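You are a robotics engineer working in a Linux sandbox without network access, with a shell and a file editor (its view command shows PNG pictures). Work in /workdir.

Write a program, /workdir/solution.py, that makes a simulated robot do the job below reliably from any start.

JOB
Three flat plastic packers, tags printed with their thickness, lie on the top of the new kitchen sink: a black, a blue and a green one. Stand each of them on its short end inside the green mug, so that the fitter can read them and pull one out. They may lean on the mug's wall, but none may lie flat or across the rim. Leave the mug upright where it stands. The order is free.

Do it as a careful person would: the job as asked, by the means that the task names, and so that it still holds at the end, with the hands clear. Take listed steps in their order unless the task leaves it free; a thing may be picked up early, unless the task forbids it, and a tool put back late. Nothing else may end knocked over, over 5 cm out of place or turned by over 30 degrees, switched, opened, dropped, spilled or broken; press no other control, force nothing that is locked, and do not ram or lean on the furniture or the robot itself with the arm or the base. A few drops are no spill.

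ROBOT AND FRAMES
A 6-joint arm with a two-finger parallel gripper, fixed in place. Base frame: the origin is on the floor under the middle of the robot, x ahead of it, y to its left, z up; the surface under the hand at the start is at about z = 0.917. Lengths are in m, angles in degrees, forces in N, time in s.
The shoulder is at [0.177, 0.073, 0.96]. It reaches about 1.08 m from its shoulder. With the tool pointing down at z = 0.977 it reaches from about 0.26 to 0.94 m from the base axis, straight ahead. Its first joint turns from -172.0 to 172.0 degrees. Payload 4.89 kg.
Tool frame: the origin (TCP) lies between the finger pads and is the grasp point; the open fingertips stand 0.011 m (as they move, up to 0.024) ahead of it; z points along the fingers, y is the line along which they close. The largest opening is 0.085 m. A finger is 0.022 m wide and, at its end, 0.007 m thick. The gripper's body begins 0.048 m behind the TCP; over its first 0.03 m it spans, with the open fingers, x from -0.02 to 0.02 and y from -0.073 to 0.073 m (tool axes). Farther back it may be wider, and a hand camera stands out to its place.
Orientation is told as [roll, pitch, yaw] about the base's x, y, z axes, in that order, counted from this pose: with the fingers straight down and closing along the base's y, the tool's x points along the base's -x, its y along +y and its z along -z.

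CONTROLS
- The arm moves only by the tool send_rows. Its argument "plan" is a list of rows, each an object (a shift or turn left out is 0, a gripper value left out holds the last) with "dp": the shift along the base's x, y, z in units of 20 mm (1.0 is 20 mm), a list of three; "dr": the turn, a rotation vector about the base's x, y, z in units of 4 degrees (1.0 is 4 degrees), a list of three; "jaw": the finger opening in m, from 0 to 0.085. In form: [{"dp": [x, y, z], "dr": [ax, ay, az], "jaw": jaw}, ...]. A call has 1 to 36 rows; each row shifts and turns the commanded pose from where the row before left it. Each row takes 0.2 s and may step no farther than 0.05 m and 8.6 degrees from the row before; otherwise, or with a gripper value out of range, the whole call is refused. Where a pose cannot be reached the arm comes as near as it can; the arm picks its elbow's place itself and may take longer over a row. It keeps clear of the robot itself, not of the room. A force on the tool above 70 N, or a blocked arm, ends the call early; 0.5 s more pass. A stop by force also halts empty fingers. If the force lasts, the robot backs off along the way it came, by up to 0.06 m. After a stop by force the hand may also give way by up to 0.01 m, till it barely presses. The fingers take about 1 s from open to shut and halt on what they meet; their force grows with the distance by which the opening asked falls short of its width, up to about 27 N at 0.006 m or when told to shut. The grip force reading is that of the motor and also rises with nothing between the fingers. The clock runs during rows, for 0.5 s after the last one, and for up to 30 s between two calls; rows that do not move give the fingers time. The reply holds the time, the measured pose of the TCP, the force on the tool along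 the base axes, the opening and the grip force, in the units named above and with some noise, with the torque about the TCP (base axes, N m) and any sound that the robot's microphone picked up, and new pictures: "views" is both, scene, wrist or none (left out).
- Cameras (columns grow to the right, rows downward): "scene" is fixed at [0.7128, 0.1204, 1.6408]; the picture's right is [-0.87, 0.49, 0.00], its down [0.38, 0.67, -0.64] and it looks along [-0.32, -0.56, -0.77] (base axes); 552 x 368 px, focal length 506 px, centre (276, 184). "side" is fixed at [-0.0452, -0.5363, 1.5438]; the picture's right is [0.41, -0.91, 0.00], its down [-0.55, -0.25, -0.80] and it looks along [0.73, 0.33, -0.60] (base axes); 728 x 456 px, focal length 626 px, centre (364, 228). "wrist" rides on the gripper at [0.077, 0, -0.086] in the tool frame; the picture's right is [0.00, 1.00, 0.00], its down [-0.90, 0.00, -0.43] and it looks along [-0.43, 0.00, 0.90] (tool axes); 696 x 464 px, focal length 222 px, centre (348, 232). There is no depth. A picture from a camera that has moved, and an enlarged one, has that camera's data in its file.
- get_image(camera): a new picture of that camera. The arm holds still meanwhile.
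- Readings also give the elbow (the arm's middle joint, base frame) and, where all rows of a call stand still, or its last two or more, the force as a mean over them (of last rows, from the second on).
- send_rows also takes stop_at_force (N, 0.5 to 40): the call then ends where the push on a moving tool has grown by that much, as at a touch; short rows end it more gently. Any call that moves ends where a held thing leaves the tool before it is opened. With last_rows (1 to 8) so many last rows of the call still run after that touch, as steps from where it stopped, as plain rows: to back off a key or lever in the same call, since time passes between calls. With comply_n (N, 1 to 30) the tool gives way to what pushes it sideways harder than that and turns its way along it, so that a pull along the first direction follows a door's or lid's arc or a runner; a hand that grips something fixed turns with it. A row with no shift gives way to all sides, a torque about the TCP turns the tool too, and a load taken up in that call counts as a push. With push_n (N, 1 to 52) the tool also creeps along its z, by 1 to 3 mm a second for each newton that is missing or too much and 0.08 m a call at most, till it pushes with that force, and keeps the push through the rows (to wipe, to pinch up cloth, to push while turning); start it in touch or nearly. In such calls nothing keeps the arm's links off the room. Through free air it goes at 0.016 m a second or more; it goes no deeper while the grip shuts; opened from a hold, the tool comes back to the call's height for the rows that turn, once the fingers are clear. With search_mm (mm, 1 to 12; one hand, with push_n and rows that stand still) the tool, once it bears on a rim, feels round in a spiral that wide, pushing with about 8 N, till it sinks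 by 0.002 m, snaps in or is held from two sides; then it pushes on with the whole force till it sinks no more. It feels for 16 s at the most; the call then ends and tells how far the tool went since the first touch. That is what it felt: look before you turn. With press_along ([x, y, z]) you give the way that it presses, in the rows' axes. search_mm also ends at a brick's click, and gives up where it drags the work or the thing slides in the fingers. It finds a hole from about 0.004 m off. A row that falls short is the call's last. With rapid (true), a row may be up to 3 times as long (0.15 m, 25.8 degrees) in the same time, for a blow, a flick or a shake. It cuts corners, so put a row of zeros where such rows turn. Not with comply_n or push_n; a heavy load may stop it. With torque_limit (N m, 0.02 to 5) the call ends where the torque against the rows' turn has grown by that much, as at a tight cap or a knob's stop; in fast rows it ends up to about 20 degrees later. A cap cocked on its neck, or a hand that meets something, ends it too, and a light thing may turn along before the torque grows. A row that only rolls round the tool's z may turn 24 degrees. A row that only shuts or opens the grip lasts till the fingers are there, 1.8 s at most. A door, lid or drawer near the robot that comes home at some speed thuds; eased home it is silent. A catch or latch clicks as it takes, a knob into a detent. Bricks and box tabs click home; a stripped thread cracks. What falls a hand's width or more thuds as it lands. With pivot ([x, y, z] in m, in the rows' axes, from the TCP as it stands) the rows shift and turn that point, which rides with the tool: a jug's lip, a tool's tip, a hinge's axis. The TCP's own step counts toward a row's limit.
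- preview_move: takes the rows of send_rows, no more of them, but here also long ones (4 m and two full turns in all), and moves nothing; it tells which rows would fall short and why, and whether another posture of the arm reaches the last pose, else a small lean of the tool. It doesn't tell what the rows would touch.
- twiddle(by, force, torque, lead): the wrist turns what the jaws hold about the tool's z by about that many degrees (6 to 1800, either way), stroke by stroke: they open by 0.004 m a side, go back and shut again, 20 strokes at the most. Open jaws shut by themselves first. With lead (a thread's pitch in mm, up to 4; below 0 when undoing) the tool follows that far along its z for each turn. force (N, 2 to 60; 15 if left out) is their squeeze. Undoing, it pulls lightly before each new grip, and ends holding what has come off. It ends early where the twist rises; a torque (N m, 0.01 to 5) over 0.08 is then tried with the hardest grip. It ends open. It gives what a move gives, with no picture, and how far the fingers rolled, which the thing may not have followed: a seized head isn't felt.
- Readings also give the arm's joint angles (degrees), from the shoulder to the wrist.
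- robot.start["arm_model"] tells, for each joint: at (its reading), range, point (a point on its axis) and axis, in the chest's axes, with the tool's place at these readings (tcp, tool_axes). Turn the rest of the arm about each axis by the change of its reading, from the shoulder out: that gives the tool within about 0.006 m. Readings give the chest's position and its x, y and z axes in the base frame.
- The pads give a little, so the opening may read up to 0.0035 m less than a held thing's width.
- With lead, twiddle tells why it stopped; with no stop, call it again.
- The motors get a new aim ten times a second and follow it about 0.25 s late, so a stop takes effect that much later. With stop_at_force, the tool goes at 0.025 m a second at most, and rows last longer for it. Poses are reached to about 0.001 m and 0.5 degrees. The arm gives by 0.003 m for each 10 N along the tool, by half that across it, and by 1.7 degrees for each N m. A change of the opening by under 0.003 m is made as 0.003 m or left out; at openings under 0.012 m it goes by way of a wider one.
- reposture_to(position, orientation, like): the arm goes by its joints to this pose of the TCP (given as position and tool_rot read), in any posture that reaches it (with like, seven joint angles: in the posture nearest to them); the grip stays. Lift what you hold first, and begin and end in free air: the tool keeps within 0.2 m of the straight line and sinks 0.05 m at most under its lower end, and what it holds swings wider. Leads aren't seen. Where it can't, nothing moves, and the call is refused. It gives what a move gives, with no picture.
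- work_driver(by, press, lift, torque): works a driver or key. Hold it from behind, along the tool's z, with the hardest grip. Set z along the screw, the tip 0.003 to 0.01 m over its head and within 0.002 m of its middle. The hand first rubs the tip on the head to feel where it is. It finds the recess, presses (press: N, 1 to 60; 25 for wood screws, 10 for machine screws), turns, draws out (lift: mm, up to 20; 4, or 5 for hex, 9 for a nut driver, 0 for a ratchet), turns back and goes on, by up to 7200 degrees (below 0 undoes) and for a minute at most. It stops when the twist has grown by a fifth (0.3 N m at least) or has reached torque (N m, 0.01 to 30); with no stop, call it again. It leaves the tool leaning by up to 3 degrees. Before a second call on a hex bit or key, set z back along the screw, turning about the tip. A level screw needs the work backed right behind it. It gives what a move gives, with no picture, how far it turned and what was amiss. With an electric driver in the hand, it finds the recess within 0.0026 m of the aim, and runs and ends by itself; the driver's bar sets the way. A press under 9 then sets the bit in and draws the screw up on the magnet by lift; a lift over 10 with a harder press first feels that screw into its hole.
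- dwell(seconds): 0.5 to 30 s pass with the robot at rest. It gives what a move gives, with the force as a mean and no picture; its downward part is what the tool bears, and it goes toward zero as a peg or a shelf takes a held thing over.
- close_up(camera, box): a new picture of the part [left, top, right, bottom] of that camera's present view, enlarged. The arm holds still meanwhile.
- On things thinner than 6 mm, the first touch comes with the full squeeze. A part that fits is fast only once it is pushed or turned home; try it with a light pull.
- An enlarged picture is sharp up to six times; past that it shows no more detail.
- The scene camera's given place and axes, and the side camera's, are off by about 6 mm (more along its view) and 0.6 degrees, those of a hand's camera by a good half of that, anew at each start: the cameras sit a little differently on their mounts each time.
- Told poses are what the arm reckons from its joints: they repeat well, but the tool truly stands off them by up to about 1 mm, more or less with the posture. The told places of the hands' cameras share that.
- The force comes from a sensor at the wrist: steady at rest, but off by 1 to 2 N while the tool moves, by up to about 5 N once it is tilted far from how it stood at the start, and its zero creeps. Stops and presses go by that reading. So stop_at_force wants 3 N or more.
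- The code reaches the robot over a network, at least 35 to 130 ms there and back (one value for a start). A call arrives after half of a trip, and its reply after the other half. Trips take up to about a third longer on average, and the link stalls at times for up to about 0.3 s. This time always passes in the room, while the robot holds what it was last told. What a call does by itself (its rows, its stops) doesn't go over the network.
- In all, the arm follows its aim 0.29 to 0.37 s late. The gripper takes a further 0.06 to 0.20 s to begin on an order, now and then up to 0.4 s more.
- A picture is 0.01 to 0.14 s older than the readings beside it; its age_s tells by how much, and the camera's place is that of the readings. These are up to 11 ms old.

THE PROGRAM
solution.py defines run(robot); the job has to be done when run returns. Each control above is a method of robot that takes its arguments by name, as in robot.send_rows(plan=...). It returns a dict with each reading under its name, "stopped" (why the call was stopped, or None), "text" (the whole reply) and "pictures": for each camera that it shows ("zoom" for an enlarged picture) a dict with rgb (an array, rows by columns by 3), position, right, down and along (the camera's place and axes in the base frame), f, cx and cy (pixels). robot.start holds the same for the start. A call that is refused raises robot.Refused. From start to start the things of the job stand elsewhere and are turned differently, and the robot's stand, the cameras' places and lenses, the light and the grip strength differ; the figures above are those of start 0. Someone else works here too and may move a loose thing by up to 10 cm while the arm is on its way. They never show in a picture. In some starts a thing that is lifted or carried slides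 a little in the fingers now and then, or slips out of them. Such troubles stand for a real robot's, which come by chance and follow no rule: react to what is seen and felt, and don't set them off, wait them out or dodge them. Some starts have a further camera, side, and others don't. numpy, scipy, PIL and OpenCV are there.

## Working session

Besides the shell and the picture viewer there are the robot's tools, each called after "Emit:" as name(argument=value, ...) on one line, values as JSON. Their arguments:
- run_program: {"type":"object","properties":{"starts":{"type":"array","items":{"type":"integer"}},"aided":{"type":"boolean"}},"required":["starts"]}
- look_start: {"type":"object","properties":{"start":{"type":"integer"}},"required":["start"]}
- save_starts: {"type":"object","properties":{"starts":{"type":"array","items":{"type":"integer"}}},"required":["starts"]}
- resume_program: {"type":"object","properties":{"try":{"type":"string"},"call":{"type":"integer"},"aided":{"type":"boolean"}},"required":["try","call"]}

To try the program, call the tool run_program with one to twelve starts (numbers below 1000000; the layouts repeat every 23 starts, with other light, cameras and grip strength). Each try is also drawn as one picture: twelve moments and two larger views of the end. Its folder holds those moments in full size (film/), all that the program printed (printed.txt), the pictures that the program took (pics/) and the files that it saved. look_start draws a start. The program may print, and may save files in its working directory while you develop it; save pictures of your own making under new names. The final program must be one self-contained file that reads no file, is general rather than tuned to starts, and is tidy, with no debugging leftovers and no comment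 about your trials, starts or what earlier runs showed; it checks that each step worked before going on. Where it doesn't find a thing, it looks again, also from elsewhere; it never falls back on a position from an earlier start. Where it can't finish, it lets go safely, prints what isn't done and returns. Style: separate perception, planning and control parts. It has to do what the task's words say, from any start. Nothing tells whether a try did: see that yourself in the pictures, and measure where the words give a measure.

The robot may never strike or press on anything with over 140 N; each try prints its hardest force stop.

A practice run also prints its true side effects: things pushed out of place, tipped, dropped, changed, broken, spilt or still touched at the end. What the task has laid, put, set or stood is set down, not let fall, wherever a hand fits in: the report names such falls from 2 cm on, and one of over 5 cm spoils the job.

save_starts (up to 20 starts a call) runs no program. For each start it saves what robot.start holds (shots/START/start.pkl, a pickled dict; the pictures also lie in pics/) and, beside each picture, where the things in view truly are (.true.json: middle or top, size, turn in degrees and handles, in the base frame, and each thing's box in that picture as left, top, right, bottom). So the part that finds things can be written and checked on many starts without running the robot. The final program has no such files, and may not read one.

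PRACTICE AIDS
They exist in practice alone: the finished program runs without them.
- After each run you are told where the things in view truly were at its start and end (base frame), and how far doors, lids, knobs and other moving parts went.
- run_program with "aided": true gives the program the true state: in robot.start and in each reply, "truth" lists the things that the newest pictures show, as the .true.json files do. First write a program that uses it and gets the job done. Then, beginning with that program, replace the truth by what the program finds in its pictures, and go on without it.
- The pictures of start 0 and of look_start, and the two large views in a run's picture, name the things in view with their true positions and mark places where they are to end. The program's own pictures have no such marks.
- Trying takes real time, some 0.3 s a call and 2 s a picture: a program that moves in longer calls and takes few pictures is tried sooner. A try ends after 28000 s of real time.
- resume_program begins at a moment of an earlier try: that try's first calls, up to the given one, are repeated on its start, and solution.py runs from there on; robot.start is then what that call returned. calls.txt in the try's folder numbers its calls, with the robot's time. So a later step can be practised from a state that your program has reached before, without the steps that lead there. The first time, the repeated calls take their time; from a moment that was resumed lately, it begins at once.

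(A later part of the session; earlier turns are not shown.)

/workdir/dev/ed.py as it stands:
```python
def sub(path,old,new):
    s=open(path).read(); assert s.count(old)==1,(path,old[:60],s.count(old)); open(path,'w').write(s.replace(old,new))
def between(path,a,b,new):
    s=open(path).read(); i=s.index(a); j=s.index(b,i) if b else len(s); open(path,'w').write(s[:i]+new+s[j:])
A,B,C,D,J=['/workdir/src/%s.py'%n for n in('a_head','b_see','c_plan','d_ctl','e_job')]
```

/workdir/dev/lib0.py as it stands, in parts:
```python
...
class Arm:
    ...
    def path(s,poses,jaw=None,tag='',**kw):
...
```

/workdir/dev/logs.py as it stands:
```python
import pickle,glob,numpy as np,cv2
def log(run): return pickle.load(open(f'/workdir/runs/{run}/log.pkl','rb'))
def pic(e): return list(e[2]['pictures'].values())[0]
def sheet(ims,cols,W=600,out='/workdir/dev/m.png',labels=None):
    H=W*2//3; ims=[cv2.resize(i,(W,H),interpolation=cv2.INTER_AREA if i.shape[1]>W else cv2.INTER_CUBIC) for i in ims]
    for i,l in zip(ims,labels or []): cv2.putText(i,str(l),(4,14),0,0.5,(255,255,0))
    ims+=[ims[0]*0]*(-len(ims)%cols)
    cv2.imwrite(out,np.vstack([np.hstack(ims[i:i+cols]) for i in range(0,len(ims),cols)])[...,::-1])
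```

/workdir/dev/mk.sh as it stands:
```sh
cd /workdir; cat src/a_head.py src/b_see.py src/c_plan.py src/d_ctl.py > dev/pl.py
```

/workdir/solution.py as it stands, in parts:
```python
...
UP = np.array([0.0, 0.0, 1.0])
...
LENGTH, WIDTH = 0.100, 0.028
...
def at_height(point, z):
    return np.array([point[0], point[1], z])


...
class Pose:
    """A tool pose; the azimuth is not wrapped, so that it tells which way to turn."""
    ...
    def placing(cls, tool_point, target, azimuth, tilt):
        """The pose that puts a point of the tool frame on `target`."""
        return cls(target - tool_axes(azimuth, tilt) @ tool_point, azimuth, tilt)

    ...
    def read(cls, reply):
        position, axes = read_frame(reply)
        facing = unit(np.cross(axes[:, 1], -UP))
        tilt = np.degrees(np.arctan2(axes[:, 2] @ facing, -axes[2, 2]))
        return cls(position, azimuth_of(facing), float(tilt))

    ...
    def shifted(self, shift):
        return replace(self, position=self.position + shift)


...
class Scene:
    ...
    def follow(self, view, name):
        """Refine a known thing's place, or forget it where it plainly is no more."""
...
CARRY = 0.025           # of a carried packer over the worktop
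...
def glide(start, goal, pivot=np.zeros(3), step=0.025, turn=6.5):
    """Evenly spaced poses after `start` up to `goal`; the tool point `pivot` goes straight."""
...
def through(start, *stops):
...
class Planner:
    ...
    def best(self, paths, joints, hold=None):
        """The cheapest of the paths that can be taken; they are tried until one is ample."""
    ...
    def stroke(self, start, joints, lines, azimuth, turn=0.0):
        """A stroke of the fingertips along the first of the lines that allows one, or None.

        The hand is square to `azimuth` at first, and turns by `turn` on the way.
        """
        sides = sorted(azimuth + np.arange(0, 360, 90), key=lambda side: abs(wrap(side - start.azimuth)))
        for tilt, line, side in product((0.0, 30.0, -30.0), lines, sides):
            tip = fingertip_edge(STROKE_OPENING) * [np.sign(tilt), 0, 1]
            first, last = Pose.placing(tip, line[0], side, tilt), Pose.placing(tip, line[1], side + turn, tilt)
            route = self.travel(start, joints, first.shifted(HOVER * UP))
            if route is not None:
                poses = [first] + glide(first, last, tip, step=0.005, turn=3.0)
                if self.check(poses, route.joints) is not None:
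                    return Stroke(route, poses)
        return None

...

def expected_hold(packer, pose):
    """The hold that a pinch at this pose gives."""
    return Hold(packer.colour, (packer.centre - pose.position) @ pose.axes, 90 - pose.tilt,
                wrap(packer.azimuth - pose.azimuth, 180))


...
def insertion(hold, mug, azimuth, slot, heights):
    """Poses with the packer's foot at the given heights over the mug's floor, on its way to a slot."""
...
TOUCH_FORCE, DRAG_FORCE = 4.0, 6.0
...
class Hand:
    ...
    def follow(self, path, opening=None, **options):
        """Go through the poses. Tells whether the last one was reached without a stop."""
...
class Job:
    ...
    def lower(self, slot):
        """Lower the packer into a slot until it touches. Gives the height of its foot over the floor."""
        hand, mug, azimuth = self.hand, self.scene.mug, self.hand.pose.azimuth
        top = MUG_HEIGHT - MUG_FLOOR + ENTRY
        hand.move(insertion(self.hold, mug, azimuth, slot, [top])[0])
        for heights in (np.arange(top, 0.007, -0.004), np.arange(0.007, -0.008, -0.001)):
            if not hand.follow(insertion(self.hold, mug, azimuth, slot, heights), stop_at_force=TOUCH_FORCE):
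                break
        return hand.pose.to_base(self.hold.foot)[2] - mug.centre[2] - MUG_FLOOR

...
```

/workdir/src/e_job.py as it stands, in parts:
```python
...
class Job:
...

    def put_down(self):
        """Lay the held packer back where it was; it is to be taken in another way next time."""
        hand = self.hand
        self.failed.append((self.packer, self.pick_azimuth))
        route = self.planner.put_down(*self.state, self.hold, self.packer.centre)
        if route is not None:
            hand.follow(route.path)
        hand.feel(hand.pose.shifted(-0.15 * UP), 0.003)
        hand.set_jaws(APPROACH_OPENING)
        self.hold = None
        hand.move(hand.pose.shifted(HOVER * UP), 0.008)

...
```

```bash
cd /workdir && grep -v 'picture' runs/017_start24/log.txt | awk '$1>=84 && $1<=101 || /HOLD/' | cut -c1-210 | tail -32; python3 - <<'EOF'
import sys; sys.path.insert(0,'dev')
from logs import *
L=log('017_start24')
for k,e in enumerate(L):
    print(k,e[0][-20:],[t['top'][:2] for t in e[2].get('truth') or [] if t['name']=='mug2'],end='; ')
EOF
```

```text
      HOLD  [19.9  2.7 45.8] 54.6 sk-4.9 err [0.4 1.4 0.3] tilt 1 vs 0.6
      HOLD  [19.8  2.7 45.9] 54.5 sk-4.9 err [ 0.6 -0.5  0.3] tilt 89 vs 90.0
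      HOLD  [19.8  2.7 46. ] 54.4 sk-4.9 err [ 0.9 -0.4  0.4] tilt 89 vs 90.0
      HOLD  [20.3 -0.7 45.9] 54.5 sk-0.0 err [-0.1  1.1 -0.6] tilt 0 vs 0.6
      HOLD  [20.3 -0.6 46.1] 54.4 sk0.1 err [0.4 0.2 0. ] tilt 89 vs 90.1
      HOLD  [22.2 -0.5 47.3] 54.7 sk-0.2 err [ 0.4 -0.1  0.7] tilt 89 vs 89.8
84 pick send_ 1 202.4 [0.4874, -0.3505, 0.9428] [-0.2, 35.4, 119.2] F [-0.3, -0.8, 0.7] w 0.0285 22.4  
85 pick dwell 0 203.4 [0.4874, -0.3505, 0.9428] [-0.2, 35.4, 119.2] F [-0.4, -0.8, 0.5] w 0.0285 22.3  
86 pick send_ 5 205.1 [0.4873, -0.3504, 0.9677] [-0.2, 35.3, 119.2] F [-0.4, -1.2, 0.4] w 0.0285 22.5  
      HOLD  [19.8 -3.  46.2] 54.1 sk3.6 err [-0.1  1.7 -0.1] tilt 0 vs 0.6
88 _carry2/carry send_ 36 213.2 [0.4984, -0.3765, 1.0401] [-0.2, -42.1, -32.0] F [0.2, -0.6, 1.3] w 0.0285 22.2  
89 _carry2/carry send_ 3 214.5 [0.4904, -0.3714, 1.0354] [0.4, -54.1, -33.4] F [-0.3, -1.3, 1.8] w 0.0285 21.9  
      HOLD  [19.8 -3.  46.3] 54.0 sk3.5 err [ 0.4 -0.7  0.2] tilt 90 vs 90.1
91 _carry2/carry send_ 12 217.8 [0.6426, -0.4134, 1.125] [-0.1, -54.4, -32.5] F [-0.7, -0.9, 1.9] w 0.0285 22.1  
      HOLD  [19.8 -3.  46.4] 54.1 sk3.5 err [-0.   0.3  0.9] tilt 90 vs 90.3
93 stand/lower send_ 3 219.2 [0.6566, -0.4211, 1.1256] [0.0, -54.2, -32.5] F [-0.7, -0.6, 2.2] w 0.0285 22.5  
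94 stand/lower send_ 27 225.3 [0.6578, -0.4232, 1.028] [-0.2, -44.0, -32.6] F [0.1, -0.5, 2.0] w 0.0285 22.1  
95 stand/lower send_ 16 228.1 [0.6578, -0.422, 1.0213] [0.0, -44.3, -32.7] F [-0.1, -0.7, 2.5] w 0.0285 22.8 stopped in row 11: the force on the tool changed by as much as was asked; the commanded pose now lies
96 stand send_ 1 229.8 [0.6578, -0.4221, 1.0214] [0.5, -43.9, -33.0] F [-0.3, -0.5, 2.1] w 0.0339 0.1  
97 stand dwell 0 230.8 [0.6578, -0.4221, 1.0214] [0.5, -43.9, -33.0] F [-0.5, -0.2, 2.0] w 0.0339 0.2  
98 stand send_ 7 232.9 [0.6369, -0.4088, 1.057] [-0.5, -44.0, -32.3] F [-0.2, -0.5, 1.6] w 0.0339 0.0  
99 stand send_ 5 234.6 [0.6264, -0.4019, 1.1149] [0.0, -54.3, -32.8] F [-0.5, -1.1, 2.3] w 0.0852 0.1  
101 slide_aside send_ 12 239.8 [0.5537, -0.5228, 0.9822] [0.3, 0.2, -34.7] F [0.1, 0.6, -0.4] w 0.0375 0.2  
      HOLD  [20.3  0.  46.4] 54.3 sk-1.1 err [ 1.2  0.6 -0. ] tilt 0 vs 0.6
      HOLD  [20.6 -1.3 46.5] 54.7 sk1.0 err [ 0.2 -0.3 -0.8] tilt 0 vs 0.2
      HOLD  [20.7 -1.2 46.6] 54.7 sk1.0 err [-0.1 -0.3  1. ] tilt 90 vs 89.9
      HOLD  [22.1 -0.6 47.6] 54.8 sk-0.0 err [ 0.1 -0.5  0.6] tilt 90 vs 90.2
0 rview/look_from/look [[0.663, -0.43]]; 1 urvey/look_from/look []; 2 urvey/look_from/look [[0.663, -0.43]]; 3 pick/look_again/look [[0.663, -0.43]]; 4 loser/look_from/look []; 5 pick/look_again/look [[0.663, -0.43]]; 6 pick/look_again/look [[0.663, -0.43]]; 7 pick/check_hold [[0.663, -0.43]]; 8 ry2/carry/check_hold [[0.663, -0.43]]; 9 ry2/carry/check_hold [[0.663, -0.43]]; 10 stand/look [[0.663, -0.43]]; 11 pick/look_again/look []; 12 pick/look_again/look []; 13 pick/check_hold []; 14 ry2/carry/check_hold [[0.663, -0.43]]; 15 ry2/carry/check_hold [[0.663, -0.43]]; 16 rview/look_from/look [[0.663, -0.43]]; 17 loser/look_from/look [[0.663, -0.43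]]; 18 slide_aside/look [[0.663, -0.43]]; 19 rview/look_from/look [[0.663, -0.43]]; 20 loser/look_from/look []; 21 pick/look_again/look [[0.663, -0.43]]; 22 pick/look_again/look [[0.663, -0.43]]; 23 pick/check_hold [[0.663, -0.43]]; 24 ry2/carry/check_hold [[0.663, -0.43]]; 25 ry2/carry/check_hold [[0.663, -0.43]]; 26 stand/look [[0.663, -0.429]]; 27 slide_aside/look [[0.663, -0.429]]; 28 rview/look_from/look [[0.663, -0.429]]; 29 loser/look_from/look []; 30 slide_aside/look []; 31 rview/look_from/look [[0.663, -0.429]]; 32 loser/look_from/look []; 33 pick/look_again/look [[0.663, -0.429]]; 34 pick/look_again/look [[0.663, -0.429]]; 35 pick/check_hold [[0.663, -0.429]]; 36 rview/look_from/look [[0.663, -0.429]]; 37 loser/look_from/look []; 38 pick/look_again/look [[0.663, -0.429]]; 39 pick/look_again/look [[0.663, -0.429]]; 40 pick/check_hold [[0.663, -0.429]]; 41 ry2/carry/check_hold [[0.663, -0.429]]; 42 ry2/carry/check_hold [[0.663, -0.429]]; 43 stand/look [[0.663, -0.429]]; 44 rview/look_from/look [[0.663, -0.429]]; 
```

```bash
cd /workdir && cat > /tmp/e5.py <<'EOF'
from ed import *
between(C,'    def put_down(self','def expected_hold','''    def put_down(self, start, joints, hold, places):
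        """A route that brings the packer over one of the places, as nearly flat as the hand allows."""
        def path(place, side):
            spot = at_height(place, self.room.worktop + CARRY + LENGTH / 2)
            back = Pose.placing(hold.centre, spot, start.azimuth, start.tilt)
            level = back.shifted(max(0.0, start.position[2] - back.position[2]) * UP)
            flat = Pose.placing(hold.centre, spot, start.azimuth + side, min(90 - hold.angle, 45.0))
            return through(start, level, back) + glide(back, flat, hold.centre)

        return self.best((path(*choice) for choice in product(places, (0, 45, -45, 90, -90))),
                         joints, hold)


''')
sub(J,'self.hold, self.packer.centre)','self.hold, [self.packer.centre, self.scene.middle])')
sub(J,'Lay the held packer back where it was; it','Lay the held packer back on the worktop; it')
EOF
PYTHONPATH=dev python3 /tmp/e5.py && sh dev/mk.sh && sh dev/build.sh && python3 -m pyflakes solution.py; python3 -m pycodestyle --max-line-length=110 solution.py 2>&1 | head; awk 'length>108{print FILENAME": "FNR": "length}' src/*.py; wc -l solution.py; python3 - <<'EOF'
import re,ast
s=open('/workdir/solution.py').read(); t=ast.parse(s)
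names=set()
for n in ast.walk(t):
    if isinstance(n,(ast.FunctionDef,ast.ClassDef)): names.add(n.name)
    if isinstance(n,ast.Name) and n.id.isupper(): names.add(n.id)
print([n for n in names if len(re.findall(r'\b%s\b'%n,s))<2])
EOF
cat dev/build.sh; sed -n 1,140p src/e_job.py
```

```text
python3.13: No module named pycodestyle
src/c_plan.py: 294: 111
src/e_job.py: 276: 109
1606 solution.py
[]
cd /workdir; cat src/a_head.py src/b_see.py src/c_plan.py src/d_ctl.py src/e_job.py > ${1:-solution.py}


# =============================================================================
# The job
# =============================================================================

ORDER = ("green", "blue", "black")
MAX_STEPS = 28
PATIENCE = 4            # setbacks with one packer before the others get their turn
MAX_SKEW = 10.0
OVERVIEW = dict(tilt=-20, height=0.19, ahead=-0.10)
SIDE_VIEW = dict(tilt=10, height=0.14, ahead=0.03)
MUG_VIEW = dict(tilt=-50, height=0.19, ahead=-0.07)


class Setback(Exception):
    """A step did not work; the message tells how."""


class Job:
    def __init__(self, robot):
        self.robot = robot
        self.hand = Hand(robot)
        self.scene = Scene(robot.start)
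        self.placed = []
        self.packer = None      # the one being worked on, as it last lay
        self.hold = None
        self.facing = None      # the side of the mug from which it is filled
        self.failed = []        # packers as they lay, with the hand's azimuth at a failed pick
        self.pick_azimuth = None
        self.setbacks = Counter()
        self.views = []         # from the wrist, in this step

    @property
    def wanted(self):
        """The names of the things that should be on the worktop."""
        busy = self.placed + ([self.hold.colour] if self.hold else [])
        return [MUG] + [colour for colour in ORDER if colour not in busy]

    @property
    def missing(self):
        return [name for name in self.wanted if name not in self.scene.sightings]

    @property
    def planner(self):
        scene = self.scene
        spots = [thing.centre for thing in scene.things.values()] + [scene.middle]
        return Planner(self.hand.model, Room(scene.worktop, level_distance(spots).max() + 0.06, scene.mug))

    @property
    def state(self):
        return self.hand.pose, self.hand.joints

    def take(self, route, opening=None):
        if route is None:
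            raise Setback("there is no clear way for the arm")
        if not self.hand.follow(route.path, opening):
            raise Setback(self.hand.reply["stopped"] or "the arm fell short")

    # --- Looking ------------------------------------------------------------

    def look(self, names=None):
        """Update the things from a new wrist picture. Gives the names of those that it shows."""
        scene, mug = self.scene, self.scene.mug
        self.views.append(scene.view(self.hand.picture("wrist"), self.hand.opening))
        shown = scene.observe(self.views[-1], names or self.wanted)
        if scene.calibrated and mug is not None and (scene.mug is None or scene.mug.differs(mug, 0.015)):
            raise Setback("the mug is not where it was")
        return shown

    def look_from(self, target, sides, stance, names=None):
        route = self.planner.look(*self.state, target, sides, **stance)
        if route is None:
            return []
        self.take(route, FULL_OPENING)
        return self.look(names)

    def overview(self, names=None):
        """Look along the worktop, with the mug showing between the fingers."""
        scene, side = self.scene, 0.0
        if scene.mug is not None:
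            side = np.clip(wrap(azimuth_of(scene.mug.centre - scene.middle) - azimuth_of(scene.middle)),
                           -45, 45)
        return self.look_from(scene.middle, [side, 0], OVERVIEW, names)

    def survey(self):
        """Find the things, and the wrist camera's mount from three views of them."""
        scene, pictures = self.scene, self.robot.start["pictures"]
        for camera in ("scene", "side"):
            if camera in pictures:
                scene.things.update(scene.glance(pictures[camera], set(self.wanted) - set(scene.things)))
        scene.centre_on_packers()
        self.overview()
        self.look_around()
        scene.centre_on_packers()
        for side in sorted((-1, 1), key=lambda side: abs(wrap(
                azimuth_of(scene.middle) + 180 + 75 * side - self.hand.pose.azimuth))):
            self.look_from(scene.middle, [75 * side, 55 * side], SIDE_VIEW)
        if not scene.calibrate():
            raise Setback("the things were not seen well enough")

    def look_around(self):
        """Look from several sides, and wherever the scene camera hints, until nothing is missing."""
        scene = self.scene
        for side in (60, -60, 120, -120):
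            if self.missing:
                for name, thing in scene.glance(self.hand.picture("scene"), self.missing).items():
                    if name in self.missing:
                        self.look_from(thing.centre, [side, 0, -side],
                                       MUG_VIEW if name == MUG else SIDE_VIEW)
            if self.missing:
                self.look_from(scene.middle, [side], dict(SIDE_VIEW, height=0.18))

    def look_closer(self):
        """Look from above at packers that were seen only once: a standing one can seem to lie flat."""
        for packer, side in product(self.scene.packers(), (70, -70)):
            if not self.scene.seen_twice(packer.colour):
                self.look_from(packer.centre, [side], SIDE_VIEW)

    def look_into_mug(self, sides):
        """Count the missing packers that show in the mug as placed."""
        for side in sides:
            if self.missing and MUG in self.look_from(self.scene.mug.centre, [side], MUG_VIEW):
                self.placed += [colour for colour in self.missing
                                if shows_in_mug(self.views[-1], self.scene.mug, colour)]

    def account_for_missing(self):
        """Find what is missing. A packer may have fallen into the mug, or lie under another."""
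        if self.missing:
            self.overview()
        if MUG in self.missing:
            self.look_around()
        if MUG in self.missing:
            raise Setback("the mug can't be found")
        self.look_closer()
        self.look_into_mug([0])
        if not self.scene.packers():
            self.look_around()
            self.look_closer()
python3.13: No module named pyflakes
```

```bash
cd /workdir && cat > /tmp/e6.py <<'EOF'
from ed import *
sub(C,'''            first, last = Pose.placing(tip, line[0], side, tilt), Pose.placing(tip, line[1], side + turn, tilt)
''','''            first = Pose.placing(tip, line[0], side, tilt)
            last = Pose.placing(tip, line[1], side + turn, tilt)
''')
sub(J,'''            if not hand.follow(insertion(self.hold, mug, azimuth, slot, heights), stop_at_force=TOUCH_FORCE):
''','''            path = insertion(self.hold, mug, azimuth, slot, heights)
            if not hand.follow(path, stop_at_force=TOUCH_FORCE):
''')
EOF
PYTHONPATH=dev python3 /tmp/e6.py && sh dev/mk.sh && sh dev/build.sh && python3 -c "import solution" && tail -5 solution.py
```

```text
    job = Job(robot)
    job.do()
    left = [colour for colour in ORDER if colour not in job.placed]
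    print(f"Not seen standing in the mug: {', '.join(left)}" if left
          else "All three packers stand in the mug.")
```

Emit:
run_program(starts=[100,101,102,103,104,105,106,107,108,109,110,111])

```text
start 100: the program ran to its end; ended at 175 s after 82 calls; force stops 0; side effects: none; picture: runs/018_start100/film.png
truly, at the start (base frame, m): six millimetre packer middle [0.645, -0.407, 0.92], turned 130.0 degrees; mug2 top [0.763, -0.501, 0.924], turned -111.0 degrees; five millimetre packer middle [0.579, -0.266, 0.919], turned -86.0 degrees; four millimetre packer middle [0.479, -0.25, 0.919], turned -145.0 degrees
truly, at the end (base frame, m): six millimetre packer middle [0.765, -0.504, 0.971], turned -34.0 degrees; mug2 top [0.763, -0.501, 0.924], turned -111.0 degrees; five millimetre packer middle [0.774, -0.509, 0.972], turned -34.0 degrees; four millimetre packer middle [0.78, -0.512, 0.973], turned 146.0 degrees; mug middle [0.757, -0.518, 0.964], turned -111.0 degrees
All three packers stand in the mug.

start 101: the program ran to its end; ended at 203 s after 90 calls; force stops 0; side effects: none; picture: runs/018_start101/film.png
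truly, at the start (base frame, m): six millimetre packer middle [0.572, -0.384, 0.92], turned -66.0 degrees; mug2 top [0.706, -0.454, 0.924], turned -75.0 degrees; five millimetre packer middle [0.518, -0.307, 0.919], turned 55.0 degrees; four millimetre packer middle [0.497, -0.409, 0.919], turned 136.0 degrees; mug middle [0.71, -0.471, 0.964], turned -75.0 degrees
truly, at the end (base frame, m): six millimetre packer middle [0.708, -0.457, 0.972], turned 147.0 degrees; mug2 top [0.706, -0.454, 0.924], turned -75.0 degrees; five millimetre packer middle [0.716, -0.459, 0.972], turned 148.0 degrees; four millimetre packer middle [0.722, -0.465, 0.973], turned -31.0 degrees; mug middle [0.71, -0.471, 0.964], turned -75.0 degrees
Setback (green): it is not where it was
All three packers stand in the mug.

start 102: the program ran to its end; ended at 207 s after 93 calls; force stops 0; side effects: none; picture: runs/018_start102/film.png
truly, at the start (base frame, m): six millimetre packer middle [0.665, -0.472, 0.92], turned 169.0 degrees; mug2 top [0.633, -0.589, 0.924], turned 124.0 degrees; five millimetre packer middle [0.523, -0.429, 0.919], turned 30.0 degrees; four millimetre packer middle [0.416, -0.366, 0.919], turned -34.0 degrees
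truly, at the end (base frame, m): six millimetre packer middle [0.635, -0.589, 0.971], turned -41.0 degrees; mug2 top [0.633, -0.589, 0.924], turned 124.0 degrees; five millimetre packer middle [0.642, -0.597, 0.972], turned -41.0 degrees; four millimetre packer middle [0.648, -0.602, 0.973], turned -41.0 degrees; mug middle [0.623, -0.574, 0.964], turned 124.0 degrees
All three packers stand in the mug.

start 103: the program ran to its end; ended at 211 s after 101 calls; force stops 0; side effects: none; picture: runs/018_start103/film.png
truly, at the start (base frame, m): six millimetre packer middle [0.484, -0.328, 0.92], turned -46.0 degrees; mug2 top [0.608, -0.438, 0.924], turned -151.0 degrees; five millimetre packer middle [0.538, -0.243, 0.919], turned 3.0 degrees; four millimetre packer middle [0.385, -0.282, 0.919], turned 134.0 degrees; mug middle [0.593, -0.447, 0.964], turned -151.0 degrees
truly, at the end (base frame, m): six millimetre packer middle [0.612, -0.441, 0.972], turned 141.0 degrees; mug2 top [0.608, -0.438, 0.924], turned -151.0 degrees; five millimetre packer middle [0.619, -0.447, 0.973], turned 143.0 degrees; four millimetre packer middle [0.624, -0.45, 0.973], turned 143.0 degrees; mug middle [0.593, -0.447, 0.964], turned -151.0 degrees
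Setback (black): stopped in row 14: the held thing left the tool; the commanded pose is now the measured one
All three packers stand in the mug.

start 104: the program ran to its end; ended at 213 s after 100 calls; force stops 0; side effects: none; picture: runs/018_start104/film.png
truly, at the start (base frame, m): six millimetre packer middle [0.576, -0.452, 0.92], turned -117.0 degrees; mug2 top [0.775, -0.489, 0.924], turned -114.0 degrees; five millimetre packer middle [0.672, -0.382, 0.919], turned -148.0 degrees; four millimetre packer middle [0.552, -0.316, 0.919], turned 59.0 degrees; mug middle [0.768, -0.506, 0.964], turned -114.0 degrees
truly, at the end (base frame, m): six millimetre packer middle [0.779, -0.49, 0.972], turned 146.0 degrees; mug2 top [0.775, -0.489, 0.924], turned -114.0 degrees; five millimetre packer middle [0.785, -0.496, 0.972], turned -35.0 degrees; four millimetre packer middle [0.79, -0.499, 0.972], turned 145.0 degrees; mug middle [0.768, -0.506, 0.964], turned -114.0 degrees
Setback (black): it slipped out of the fingers
All three packers stand in the mug.

start 105: the program ran to its end; ended at 176 s after 83 calls; force stops 0; side effects: none; picture: runs/018_start105/film.png
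truly, at the start (base frame, m): six millimetre packer middle [0.549, -0.384, 0.92], turned 67.0 degrees; mug2 top [0.62, -0.444, 0.924], turned -56.0 degrees; five millimetre packer middle [0.405, -0.333, 0.919], turned -30.0 degrees; four millimetre packer middle [0.434, -0.257, 0.919], turned 2.0 degrees
truly, at the end (base frame, m): six millimetre packer middle [0.621, -0.446, 0.971], turned -33.0 degrees; mug2 top [0.62, -0.444, 0.924], turned -56.0 degrees; five millimetre packer middle [0.629, -0.45, 0.972], turned 147.0 degrees; four millimetre packer middle [0.636, -0.455, 0.973], turned -32.0 degrees; mug middle [0.629, -0.459, 0.964], turned -56.0 degrees
All three packers stand in the mug.

start 106: the program ran to its end; ended at 224 s after 106 calls; force stops 0; side effects: none; picture: runs/018_start106/film.png
truly, at the start (base frame, m): six millimetre packer middle [0.595, -0.392, 0.92], turned 42.0 degrees; mug2 top [0.702, -0.522, 0.924], turned -26.0 degrees; five millimetre packer middle [0.554, -0.315, 0.919], turned -47.0 degrees; four millimetre packer middle [0.438, -0.292, 0.919], turned -73.0 degrees
truly, at the end (base frame, m): six millimetre packer middle [0.706, -0.525, 0.972], turned -36.0 degrees; mug2 top [0.702, -0.522, 0.924], turned -26.0 degrees; five millimetre packer middle [0.713, -0.53, 0.972], turned -37.0 degrees; four millimetre packer middle [0.719, -0.535, 0.973], turned -37.0 degrees; mug middle [0.718, -0.53, 0.964], turned -26.0 degrees
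Setback (green): it is not where it was
Setback (green): it slipped out of the fingers
All three packers stand in the mug.

start 107: the program ran to its end; ended at 181 s after 82 calls; force stops 0; side effects: none; picture: runs/018_start107/film.png
truly, at the start (base frame, m): six millimetre packer middle [0.571, -0.382, 0.92], turned 175.0 degrees; mug2 top [0.8, -0.504, 0.924], turned -145.0 degrees; five millimetre packer middle [0.606, -0.491, 0.919], turned -134.0 degrees; four millimetre packer middle [0.466, -0.322, 0.919], turned 164.0 degrees; mug middle [0.785, -0.514, 0.964], turned -145.0 degrees
truly, at the end (base frame, m): six millimetre packer middle [0.802, -0.505, 0.971], turned 151.0 degrees; mug2 top [0.8, -0.504, 0.924], turned -145.0 degrees; five millimetre packer middle [0.811, -0.509, 0.972], turned 152.0 degrees; four millimetre packer middle [0.817, -0.514, 0.973], turned 151.0 degrees; mug middle [0.785, -0.514, 0.964], turned -145.0 degrees
All three packers stand in the mug.

start 108: the program ran to its end; ended at 177 s after 86 calls; force stops 0; side effects: none; picture: runs/018_start108/film.png
truly, at the start (base frame, m): six millimetre packer middle [0.614, -0.288, 0.92], turned -92.0 degrees; mug2 top [0.644, -0.448, 0.924], turned 82.0 degrees; five millimetre packer middle [0.581, -0.199, 0.919], turned -139.0 degrees; four millimetre packer middle [0.472, -0.27, 0.919], turned 134.0 degrees
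truly, at the end (base frame, m): six millimetre packer middle [0.647, -0.446, 0.971], turned 152.0 degrees; mug2 top [0.644, -0.448, 0.924], turned 83.0 degrees; five millimetre packer middle [0.654, -0.453, 0.972], turned -29.0 degrees; four millimetre packer middle [0.661, -0.457, 0.973], turned 150.0 degrees; mug middle [0.647, -0.43, 0.964], turned 83.0 degrees
Setback (green): it is not where it was
All three packers stand in the mug.

start 109: the program ran to its end; ended at 197 s after 93 calls; force stops 0; side effects: none; picture: runs/018_start109/film.png
truly, at the start (base frame, m): six millimetre packer middle [0.541, -0.479, 0.92], turned 114.0 degrees; mug2 top [0.644, -0.583, 0.924], turned 61.0 degrees; five millimetre packer middle [0.462, -0.39, 0.919], turned -148.0 degrees; four millimetre packer middle [0.487, -0.298, 0.919], turned 140.0 degrees
truly, at the end (base frame, m): six millimetre packer middle [0.644, -0.585, 0.971], turned -42.0 degrees; mug2 top [0.644, -0.583, 0.924], turned 61.0 degrees; five millimetre packer middle [0.652, -0.591, 0.972], turned 137.0 degrees; four millimetre packer middle [0.657, -0.596, 0.972], turned 138.0 degrees; mug middle [0.652, -0.567, 0.964], turned 61.0 degrees
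Setback (green): it is not where it was
All three packers stand in the mug.

start 110: the program ran to its end; ended at 180 s after 92 calls; force stops 0; side effects: none; picture: runs/018_start110/film.png
truly, at the start (base frame, m): six millimetre packer middle [0.524, -0.401, 0.92], turned -136.0 degrees; mug2 top [0.717, -0.468, 0.924], turned -153.0 degrees; five millimetre packer middle [0.474, -0.336, 0.919], turned 32.0 degrees; four millimetre packer middle [0.475, -0.258, 0.919], turned 28.0 degrees
truly, at the end (base frame, m): six millimetre packer middle [0.718, -0.471, 0.971], turned 145.0 degrees; mug2 top [0.717, -0.468, 0.924], turned -152.0 degrees; five millimetre packer middle [0.727, -0.475, 0.972], turned -35.0 degrees; four millimetre packer middle [0.732, -0.479, 0.973], turned -34.0 degrees; mug middle [0.701, -0.476, 0.964], turned -152.0 degrees
Setback (green): it is not where it was
All three packers stand in the mug.

start 111: the program ran to its end; ended at 214 s after 90 calls; force stops 0; side effects: none; picture: runs/018_start111/film.png
truly, at the start (base frame, m): six millimetre packer middle [0.615, -0.306, 0.92], turned -34.0 degrees; mug2 top [0.74, -0.423, 0.924], turned 125.0 degrees; five millimetre packer middle [0.605, -0.451, 0.919], turned -171.0 degrees; four millimetre packer middle [0.527, -0.358, 0.919], turned 62.0 degrees
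truly, at the end (base frame, m): six millimetre packer middle [0.743, -0.426, 0.971], turned 150.0 degrees; mug2 top [0.741, -0.424, 0.924], turned 124.0 degrees; five millimetre packer middle [0.752, -0.43, 0.972], turned -30.0 degrees; four millimetre packer middle [0.758, -0.434, 0.973], turned 149.0 degrees; mug middle [0.731, -0.409, 0.964], turned 124.0 degrees
Setback (blue): it is not where it was
All three packers stand in the mug.
```

```bash
cd /workdir && ls runs/018_start100 runs/018_start100/film; ls runs/018_start100/pics | tail -8; python3 -c "
from PIL import Image; print(Image.open('runs/018_start100/film.png').size)"
```

```text
runs/018_start100:
calls.txt
film
film.png
pics
printed.txt
solution.py

runs/018_start100/film:
00_0s.png
01_13s.png
02_28s.png
03_45s.png
04_57s.png
05_74s.png
06_85s.png
07_101s.png
08_113s.png
09_133s.png
10_160s.png
11_175s.png
089_wrist.json
089_wrist.png
091_wrist.json
091_wrist.png
101_wrist.json
101_wrist.png
103_wrist.json
103_wrist.png
(1280, 1000)
```

View /workdir/runs/018_start103/film.png

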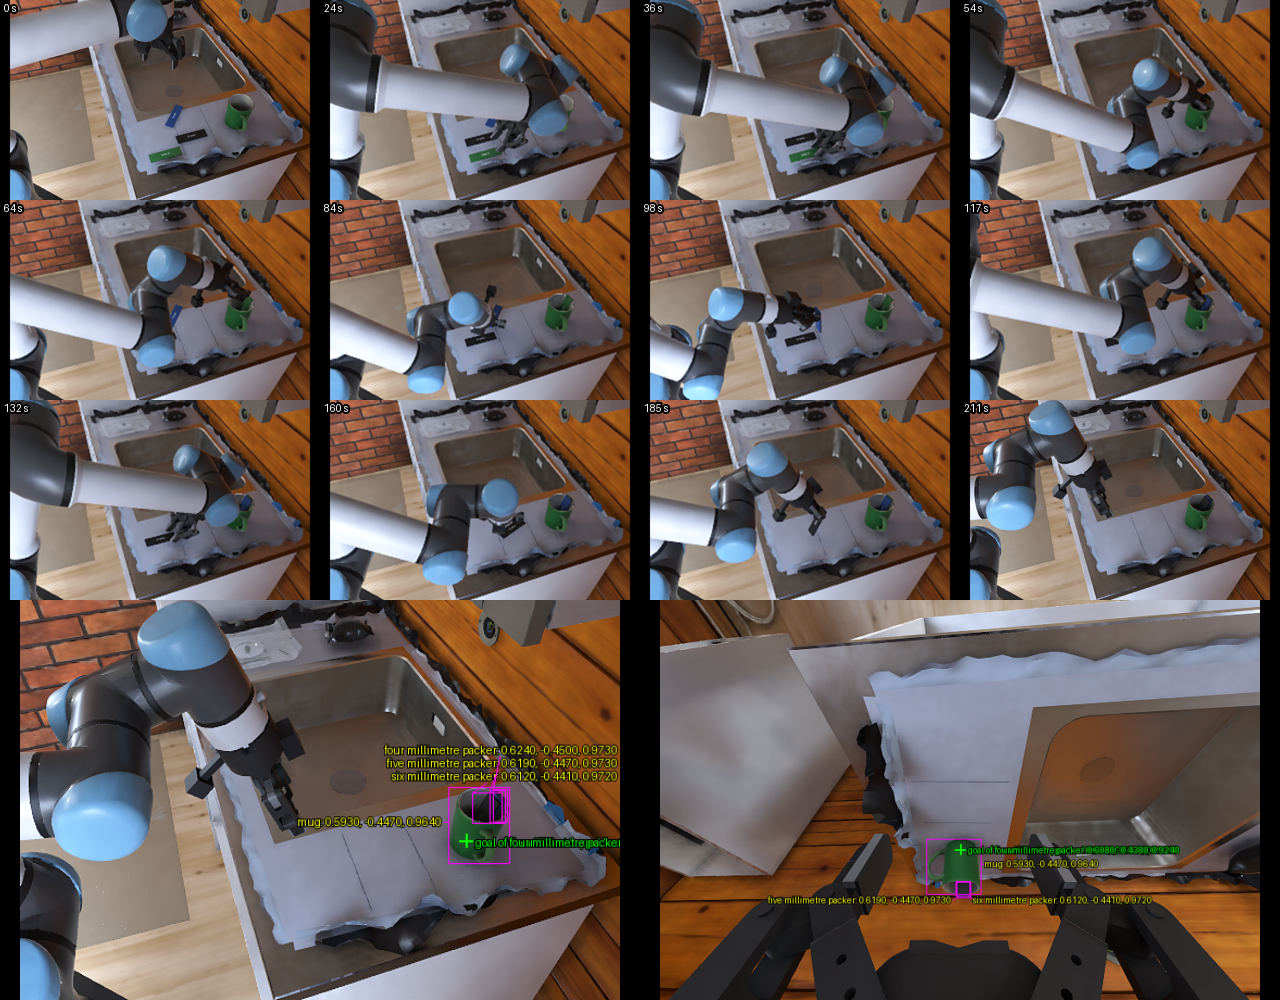

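```bash
cd /workdir && cat > dev/ends.py <<'EOF'
import sys,glob,json; sys.path.insert(0,'/workdir/dev')
from logs import *
ims=[];lab=[]
for b in sys.argv[1:]:
  for r in sorted(glob.glob('/workdir/runs/%s_*'%b)):
    fs=[f for f in sorted(glob.glob(r+'/pics/*_wrist.png'))]
    im=cv2.imread(fs[-2])[...,::-1][20:240,183:513]
    ims.append((255*(im/255)**0.75).astype('u1')); lab.append(r.split('_')[-1])
sheet(ims,4 if len(ims)<=12 else 6,W=390 if len(ims)<=12 else 300,labels=lab)
EOF
python3 dev/ends.py 018
```

```text
(no output)
```

View /workdir/dev/m.png

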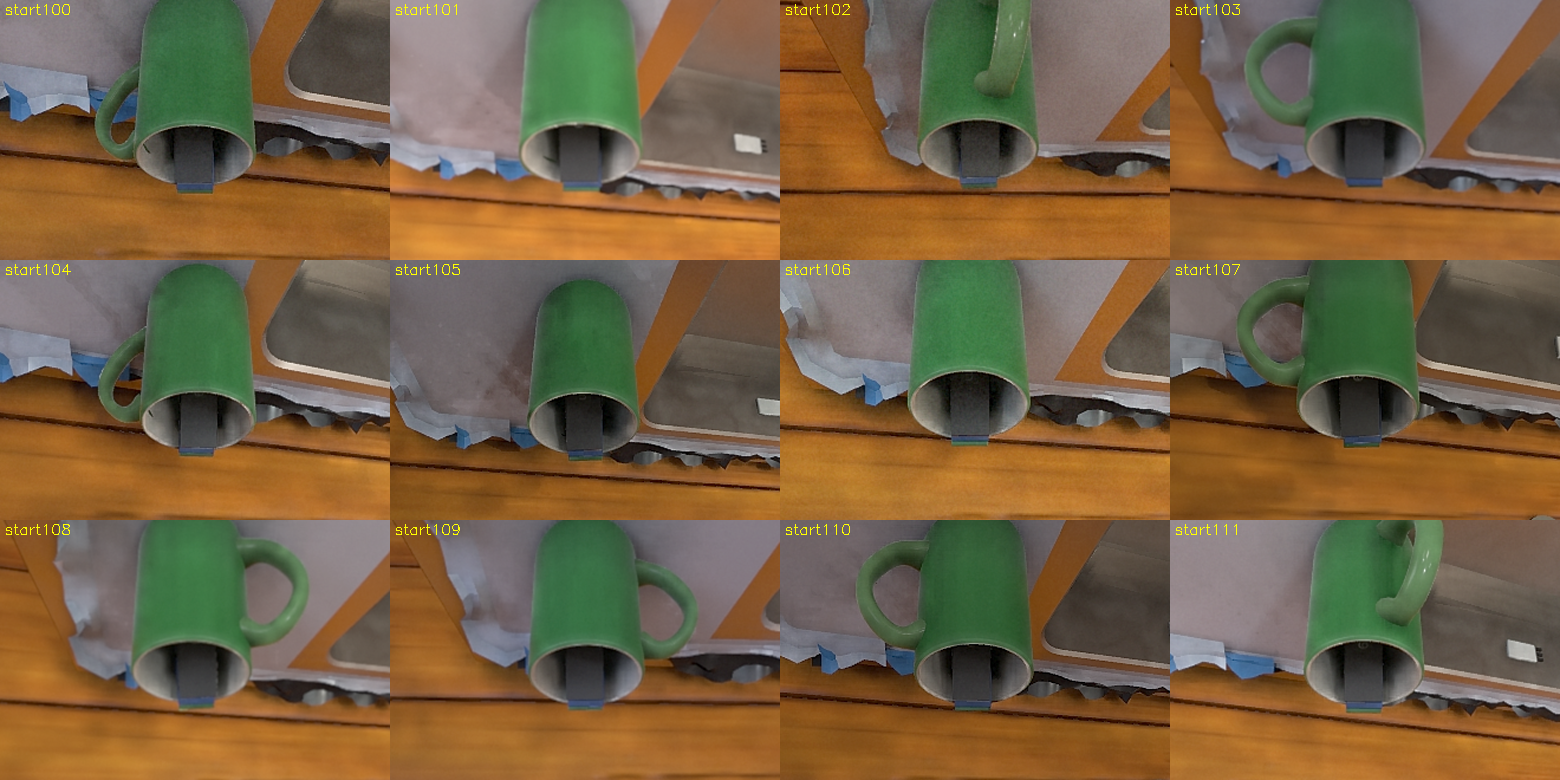

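Emit:
run_program(starts=[112,113,114,115,116,117,118,119,120,121,122,123])

```text
start 112: the program ran to its end; ended at 260 s after 118 calls; force stops 0; side effects: none; picture: runs/019_start112/film.png
truly, at the start (base frame, m): six millimetre packer middle [0.654, -0.36, 0.92], turned -135.0 degrees; mug2 top [0.646, -0.519, 0.924], turned 60.0 degrees; five millimetre packer middle [0.514, -0.357, 0.919], turned 55.0 degrees; four millimetre packer middle [0.44, -0.273, 0.919], turned 161.0 degrees
truly, at the end (base frame, m): six millimetre packer middle [0.648, -0.52, 0.971], turned 139.0 degrees; mug2 top [0.646, -0.519, 0.924], turned 60.0 degrees; five millimetre packer middle [0.655, -0.526, 0.972], turned 138.0 degrees; four millimetre packer middle [0.66, -0.53, 0.972], turned 139.0 degrees; mug middle [0.655, -0.504, 0.964], turned 60.0 degrees
Setback (blue): stopped in row 25: the held thing left the tool; the commanded pose is now the measured one
Setback (black): it is not where it was
All three packers stand in the mug.

start 113: the program ran to its end; ended at 189 s after 91 calls; force stops 0; side effects: none; picture: runs/019_start113/film.png
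truly, at the start (base frame, m): six millimetre packer middle [0.655, -0.346, 0.92], turned 61.0 degrees; mug2 top [0.683, -0.503, 0.924], turned -119.0 degrees; five millimetre packer middle [0.499, -0.411, 0.919], turned 136.0 degrees; four millimetre packer middle [0.483, -0.231, 0.919], turned -100.0 degrees; mug middle [0.674, -0.519, 0.964], turned -119.0 degrees
truly, at the end (base frame, m): six millimetre packer middle [0.686, -0.505, 0.972], turned -41.0 degrees; mug2 top [0.683, -0.503, 0.924], turned -119.0 degrees; five millimetre packer middle [0.693, -0.511, 0.972], turned 139.0 degrees; four millimetre packer middle [0.698, -0.514, 0.972], turned -41.0 degrees; mug middle [0.674, -0.519, 0.964], turned -119.0 degrees
Setback (blue): a fingertip came down on something
All three packers stand in the mug.

start 114: the program ran to its end; ended at 187 s after 88 calls; force stops 0; side effects: none; picture: runs/019_start114/film.png
truly, at the start (base frame, m): six millimetre packer middle [0.57, -0.532, 0.92], turned 158.0 degrees; mug2 top [0.702, -0.489, 0.924], turned -67.0 degrees; five millimetre packer middle [0.414, -0.346, 0.919], turned 137.0 degrees; four millimetre packer middle [0.486, -0.271, 0.919], turned -178.0 degrees
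truly, at the end (base frame, m): six millimetre packer middle [0.704, -0.49, 0.971], turned -35.0 degrees; mug2 top [0.702, -0.489, 0.924], turned -67.0 degrees; five millimetre packer middle [0.712, -0.496, 0.972], turned 145.0 degrees; four millimetre packer middle [0.718, -0.5, 0.973], turned 145.0 degrees; mug middle [0.708, -0.506, 0.964], turned -67.0 degrees
Setback (green): it is not where it was
All three packers stand in the mug.

start 115: the program ran to its end; ended at 192 s after 99 calls; force stops 0; side effects: none; picture: runs/019_start115/film.png
truly, at the start (base frame, m): six millimetre packer middle [0.569, -0.427, 0.92], turned -168.0 degrees; mug2 top [0.691, -0.462, 0.924], turned 27.0 degrees; five millimetre packer middle [0.463, -0.362, 0.919], turned -40.0 degrees; four millimetre packer middle [0.565, -0.265, 0.919], turned 140.0 degrees; mug middle [0.707, -0.453, 0.964], turned 27.0 degrees
truly, at the end (base frame, m): six millimetre packer middle [0.694, -0.464, 0.972], turned 145.0 degrees; mug2 top [0.691, -0.462, 0.924], turned 27.0 degrees; five millimetre packer middle [0.701, -0.468, 0.972], turned -35.0 degrees; four millimetre packer middle [0.709, -0.474, 0.973], turned 145.0 degrees; mug middle [0.707, -0.453, 0.964], turned 27.0 degrees
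Setback (black): stopped in row 13: the held thing left the tool; the commanded pose is now the measured one
All three packers stand in the mug.

start 116: the program ran to its end; ended at 238 s after 112 calls; force stops 0; side effects: none; picture: runs/019_start116/film.png
truly, at the start (base frame, m): six millimetre packer middle [0.552, -0.522, 0.92], turned -124.0 degrees; mug2 top [0.663, -0.43, 0.924], turned -23.0 degrees; five millimetre packer middle [0.46, -0.358, 0.919], turned -36.0 degrees; four millimetre packer middle [0.518, -0.297, 0.919], turned 137.0 degrees; mug middle [0.679, -0.438, 0.964], turned -23.0 degrees
truly, at the end (base frame, m): six millimetre packer middle [0.664, -0.431, 0.971], turned -37.0 degrees; mug2 top [0.663, -0.43, 0.924], turned -23.0 degrees; five millimetre packer middle [0.672, -0.436, 0.972], turned 142.0 degrees; four millimetre packer middle [0.678, -0.442, 0.973], turned -38.0 degrees; mug middle [0.679, -0.438, 0.964], turned -23.0 degrees
Setback (blue): stopped in row 10: the held thing left the tool; the commanded pose is now the measured one
All three packers stand in the mug.

start 117: the program ran to its end; ended at 264 s after 121 calls; force stops 0; side effects: none; picture: runs/019_start117/film.png
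truly, at the start (base frame, m): six millimetre packer middle [0.514, -0.397, 0.92], turned -30.0 degrees; mug2 top [0.681, -0.415, 0.924], turned 95.0 degrees; five millimetre packer middle [0.501, -0.264, 0.919], turned -135.0 degrees; four millimetre packer middle [0.45, -0.189, 0.919], turned -168.0 degrees
truly, at the end (base frame, m): six millimetre packer middle [0.683, -0.416, 0.971], turned 149.0 degrees; mug2 top [0.681, -0.415, 0.924], turned 94.0 degrees; five millimetre packer middle [0.691, -0.421, 0.972], turned -31.0 degrees; four millimetre packer middle [0.698, -0.424, 0.973], turned -31.0 degrees; mug middle [0.68, -0.397, 0.964], turned 94.0 degrees
Setback (green): there is no clear way for the arm
Setback (black): it slipped out of the fingers
All three packers stand in the mug.

start 118: the program ran to its end; ended at 249 s after 124 calls; force stops 0; side effects: none; picture: runs/019_start118/film.png
truly, at the start (base frame, m): six millimetre packer middle [0.532, -0.286, 0.92], turned 130.0 degrees; mug2 top [0.617, -0.512, 0.924], turned -36.0 degrees; five millimetre packer middle [0.487, -0.343, 0.919], turned 103.0 degrees; four millimetre packer middle [0.518, -0.208, 0.919], turned 140.0 degrees
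truly, at the end (base frame, m): six millimetre packer middle [0.621, -0.515, 0.972], turned 145.0 degrees; mug2 top [0.617, -0.512, 0.924], turned -36.0 degrees; five millimetre packer middle [0.628, -0.518, 0.972], turned -35.0 degrees; four millimetre packer middle [0.631, -0.524, 0.973], turned 143.0 degrees; mug middle [0.631, -0.522, 0.964], turned -36.0 degrees
Setback (blue): it slipped out of the fingers
Setback (blue): it is not where it was
Setback (blue): it slipped out of the fingers
All three packers stand in the mug.

start 119: the program ran to its end; ended at 156 s after 80 calls; force stops 0; side effects: none; picture: runs/019_start119/film.png
truly, at the start (base frame, m): six millimetre packer middle [0.404, -0.299, 0.92], turned -126.0 degrees; mug2 top [0.621, -0.434, 0.924], turned 174.0 degrees; five millimetre packer middle [0.439, -0.371, 0.919], turned -154.0 degrees; four millimetre packer middle [0.514, -0.257, 0.919], turned 139.0 degrees
truly, at the end (base frame, m): six millimetre packer middle [0.623, -0.435, 0.971], turned 144.0 degrees; mug2 top [0.621, -0.434, 0.924], turned 174.0 degrees; five millimetre packer middle [0.631, -0.44, 0.972], turned 143.0 degrees; four millimetre packer middle [0.637, -0.446, 0.973], turned 144.0 degrees; mug middle [0.603, -0.432, 0.964], turned 174.0 degrees
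All three packers stand in the mug.

start 120: the program ran to its end; ended at 198 s after 90 calls; force stops 0; side effects: none; picture: runs/019_start120/film.png
truly, at the start (base frame, m): six millimetre packer middle [0.574, -0.413, 0.92], turned -43.0 degrees; mug2 top [0.654, -0.515, 0.924], turned -102.0 degrees; five millimetre packer middle [0.714, -0.399, 0.919], turned 119.0 degrees; four millimetre packer middle [0.595, -0.344, 0.919], turned 140.0 degrees
truly, at the end (base frame, m): six millimetre packer middle [0.657, -0.516, 0.972], turned 144.0 degrees; mug2 top [0.654, -0.515, 0.924], turned -102.0 degrees; five millimetre packer middle [0.663, -0.522, 0.973], turned -36.0 degrees; four millimetre packer middle [0.672, -0.522, 0.973], turned -27.0 degrees; mug middle [0.65, -0.533, 0.964], turned -102.0 degrees
All three packers stand in the mug.

start 121: the program ran to its end; ended at 174 s after 82 calls; force stops 0; side effects: none; picture: runs/019_start121/film.png
truly, at the start (base frame, m): six millimetre packer middle [0.559, -0.445, 0.92], turned -167.0 degrees; mug2 top [0.656, -0.559, 0.924], turned 9.0 degrees; five millimetre packer middle [0.544, -0.315, 0.919], turned 12.0 degrees; four millimetre packer middle [0.408, -0.337, 0.919], turned -14.0 degrees
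truly, at the end (base frame, m): six millimetre packer middle [0.657, -0.561, 0.971], turned -40.0 degrees; mug2 top [0.656, -0.559, 0.924], turned 9.0 degrees; five millimetre packer middle [0.666, -0.567, 0.972], turned 140.0 degrees; four millimetre packer middle [0.671, -0.572, 0.973], turned -40.0 degrees; mug middle [0.673, -0.557, 0.964], turned 9.0 degrees
All three packers stand in the mug.

start 122: the program ran to its end; ended at 186 s after 87 calls; force stops 0; side effects: none; picture: runs/019_start122/film.png
truly, at the start (base frame, m): six millimetre packer middle [0.758, -0.43, 0.92], turned -73.0 degrees; mug2 top [0.592, -0.503, 0.924], turned -59.0 degrees; five millimetre packer middle [0.569, -0.31, 0.919], turned 47.0 degrees; four millimetre packer middle [0.46, -0.298, 0.919], turned 158.0 degrees
truly, at the end (base frame, m): six millimetre packer middle [0.594, -0.504, 0.971], turned 140.0 degrees; mug2 top [0.592, -0.503, 0.924], turned -59.0 degrees; five millimetre packer middle [0.606, -0.512, 0.973], turned 140.0 degrees; four millimetre packer middle [0.608, -0.516, 0.973], turned 140.0 degrees; mug middle [0.601, -0.518, 0.964], turned -59.0 degrees
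All three packers stand in the mug.

start 123: the program ran to its end; ended at 176 s after 87 calls; force stops 0; side effects: none; picture: runs/019_start123/film.png
truly, at the start (base frame, m): six millimetre packer middle [0.645, -0.407, 0.92], turned 130.0 degrees; mug2 top [0.763, -0.501, 0.924], turned -111.0 degrees; five millimetre packer middle [0.579, -0.267, 0.919], turned -86.0 degrees; four millimetre packer middle [0.479, -0.25, 0.919], turned -145.0 degrees
truly, at the end (base frame, m): six millimetre packer middle [0.764, -0.503, 0.972], turned -34.0 degrees; mug2 top [0.763, -0.499, 0.924], turned -112.0 degrees; five millimetre packer middle [0.774, -0.506, 0.972], turned -34.0 degrees; four millimetre packer middle [0.779, -0.509, 0.972], turned 146.0 degrees; mug middle [0.756, -0.515, 0.964], turned -112.0 degrees
Setback (green): it is not where it was
All three packers stand in the mug.
```

```bash
cd /workdir && ls && python3 dev/ends.py 019 && ls -la dev/m.png && wc -l solution.py && ls runs 2>/dev/null | tail -30
```

```text
dev
pics
runs
shots
solution.py
src
start0
-rw-r--r-- 1 agent agent 1624328 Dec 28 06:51 dev/m.png
1608 solution.py
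017_start24
017_start26
017_start27
017_start28
017_start30
017_start31
018_start100
018_start101
018_start102
018_start103
018_start104
018_start105
018_start106
018_start107
018_start108
018_start109
018_start110
018_start111
019_start112
019_start113
019_start114
019_start115
019_start116
019_start117
019_start118
019_start119
019_start120
019_start121
019_start122
019_start123
```

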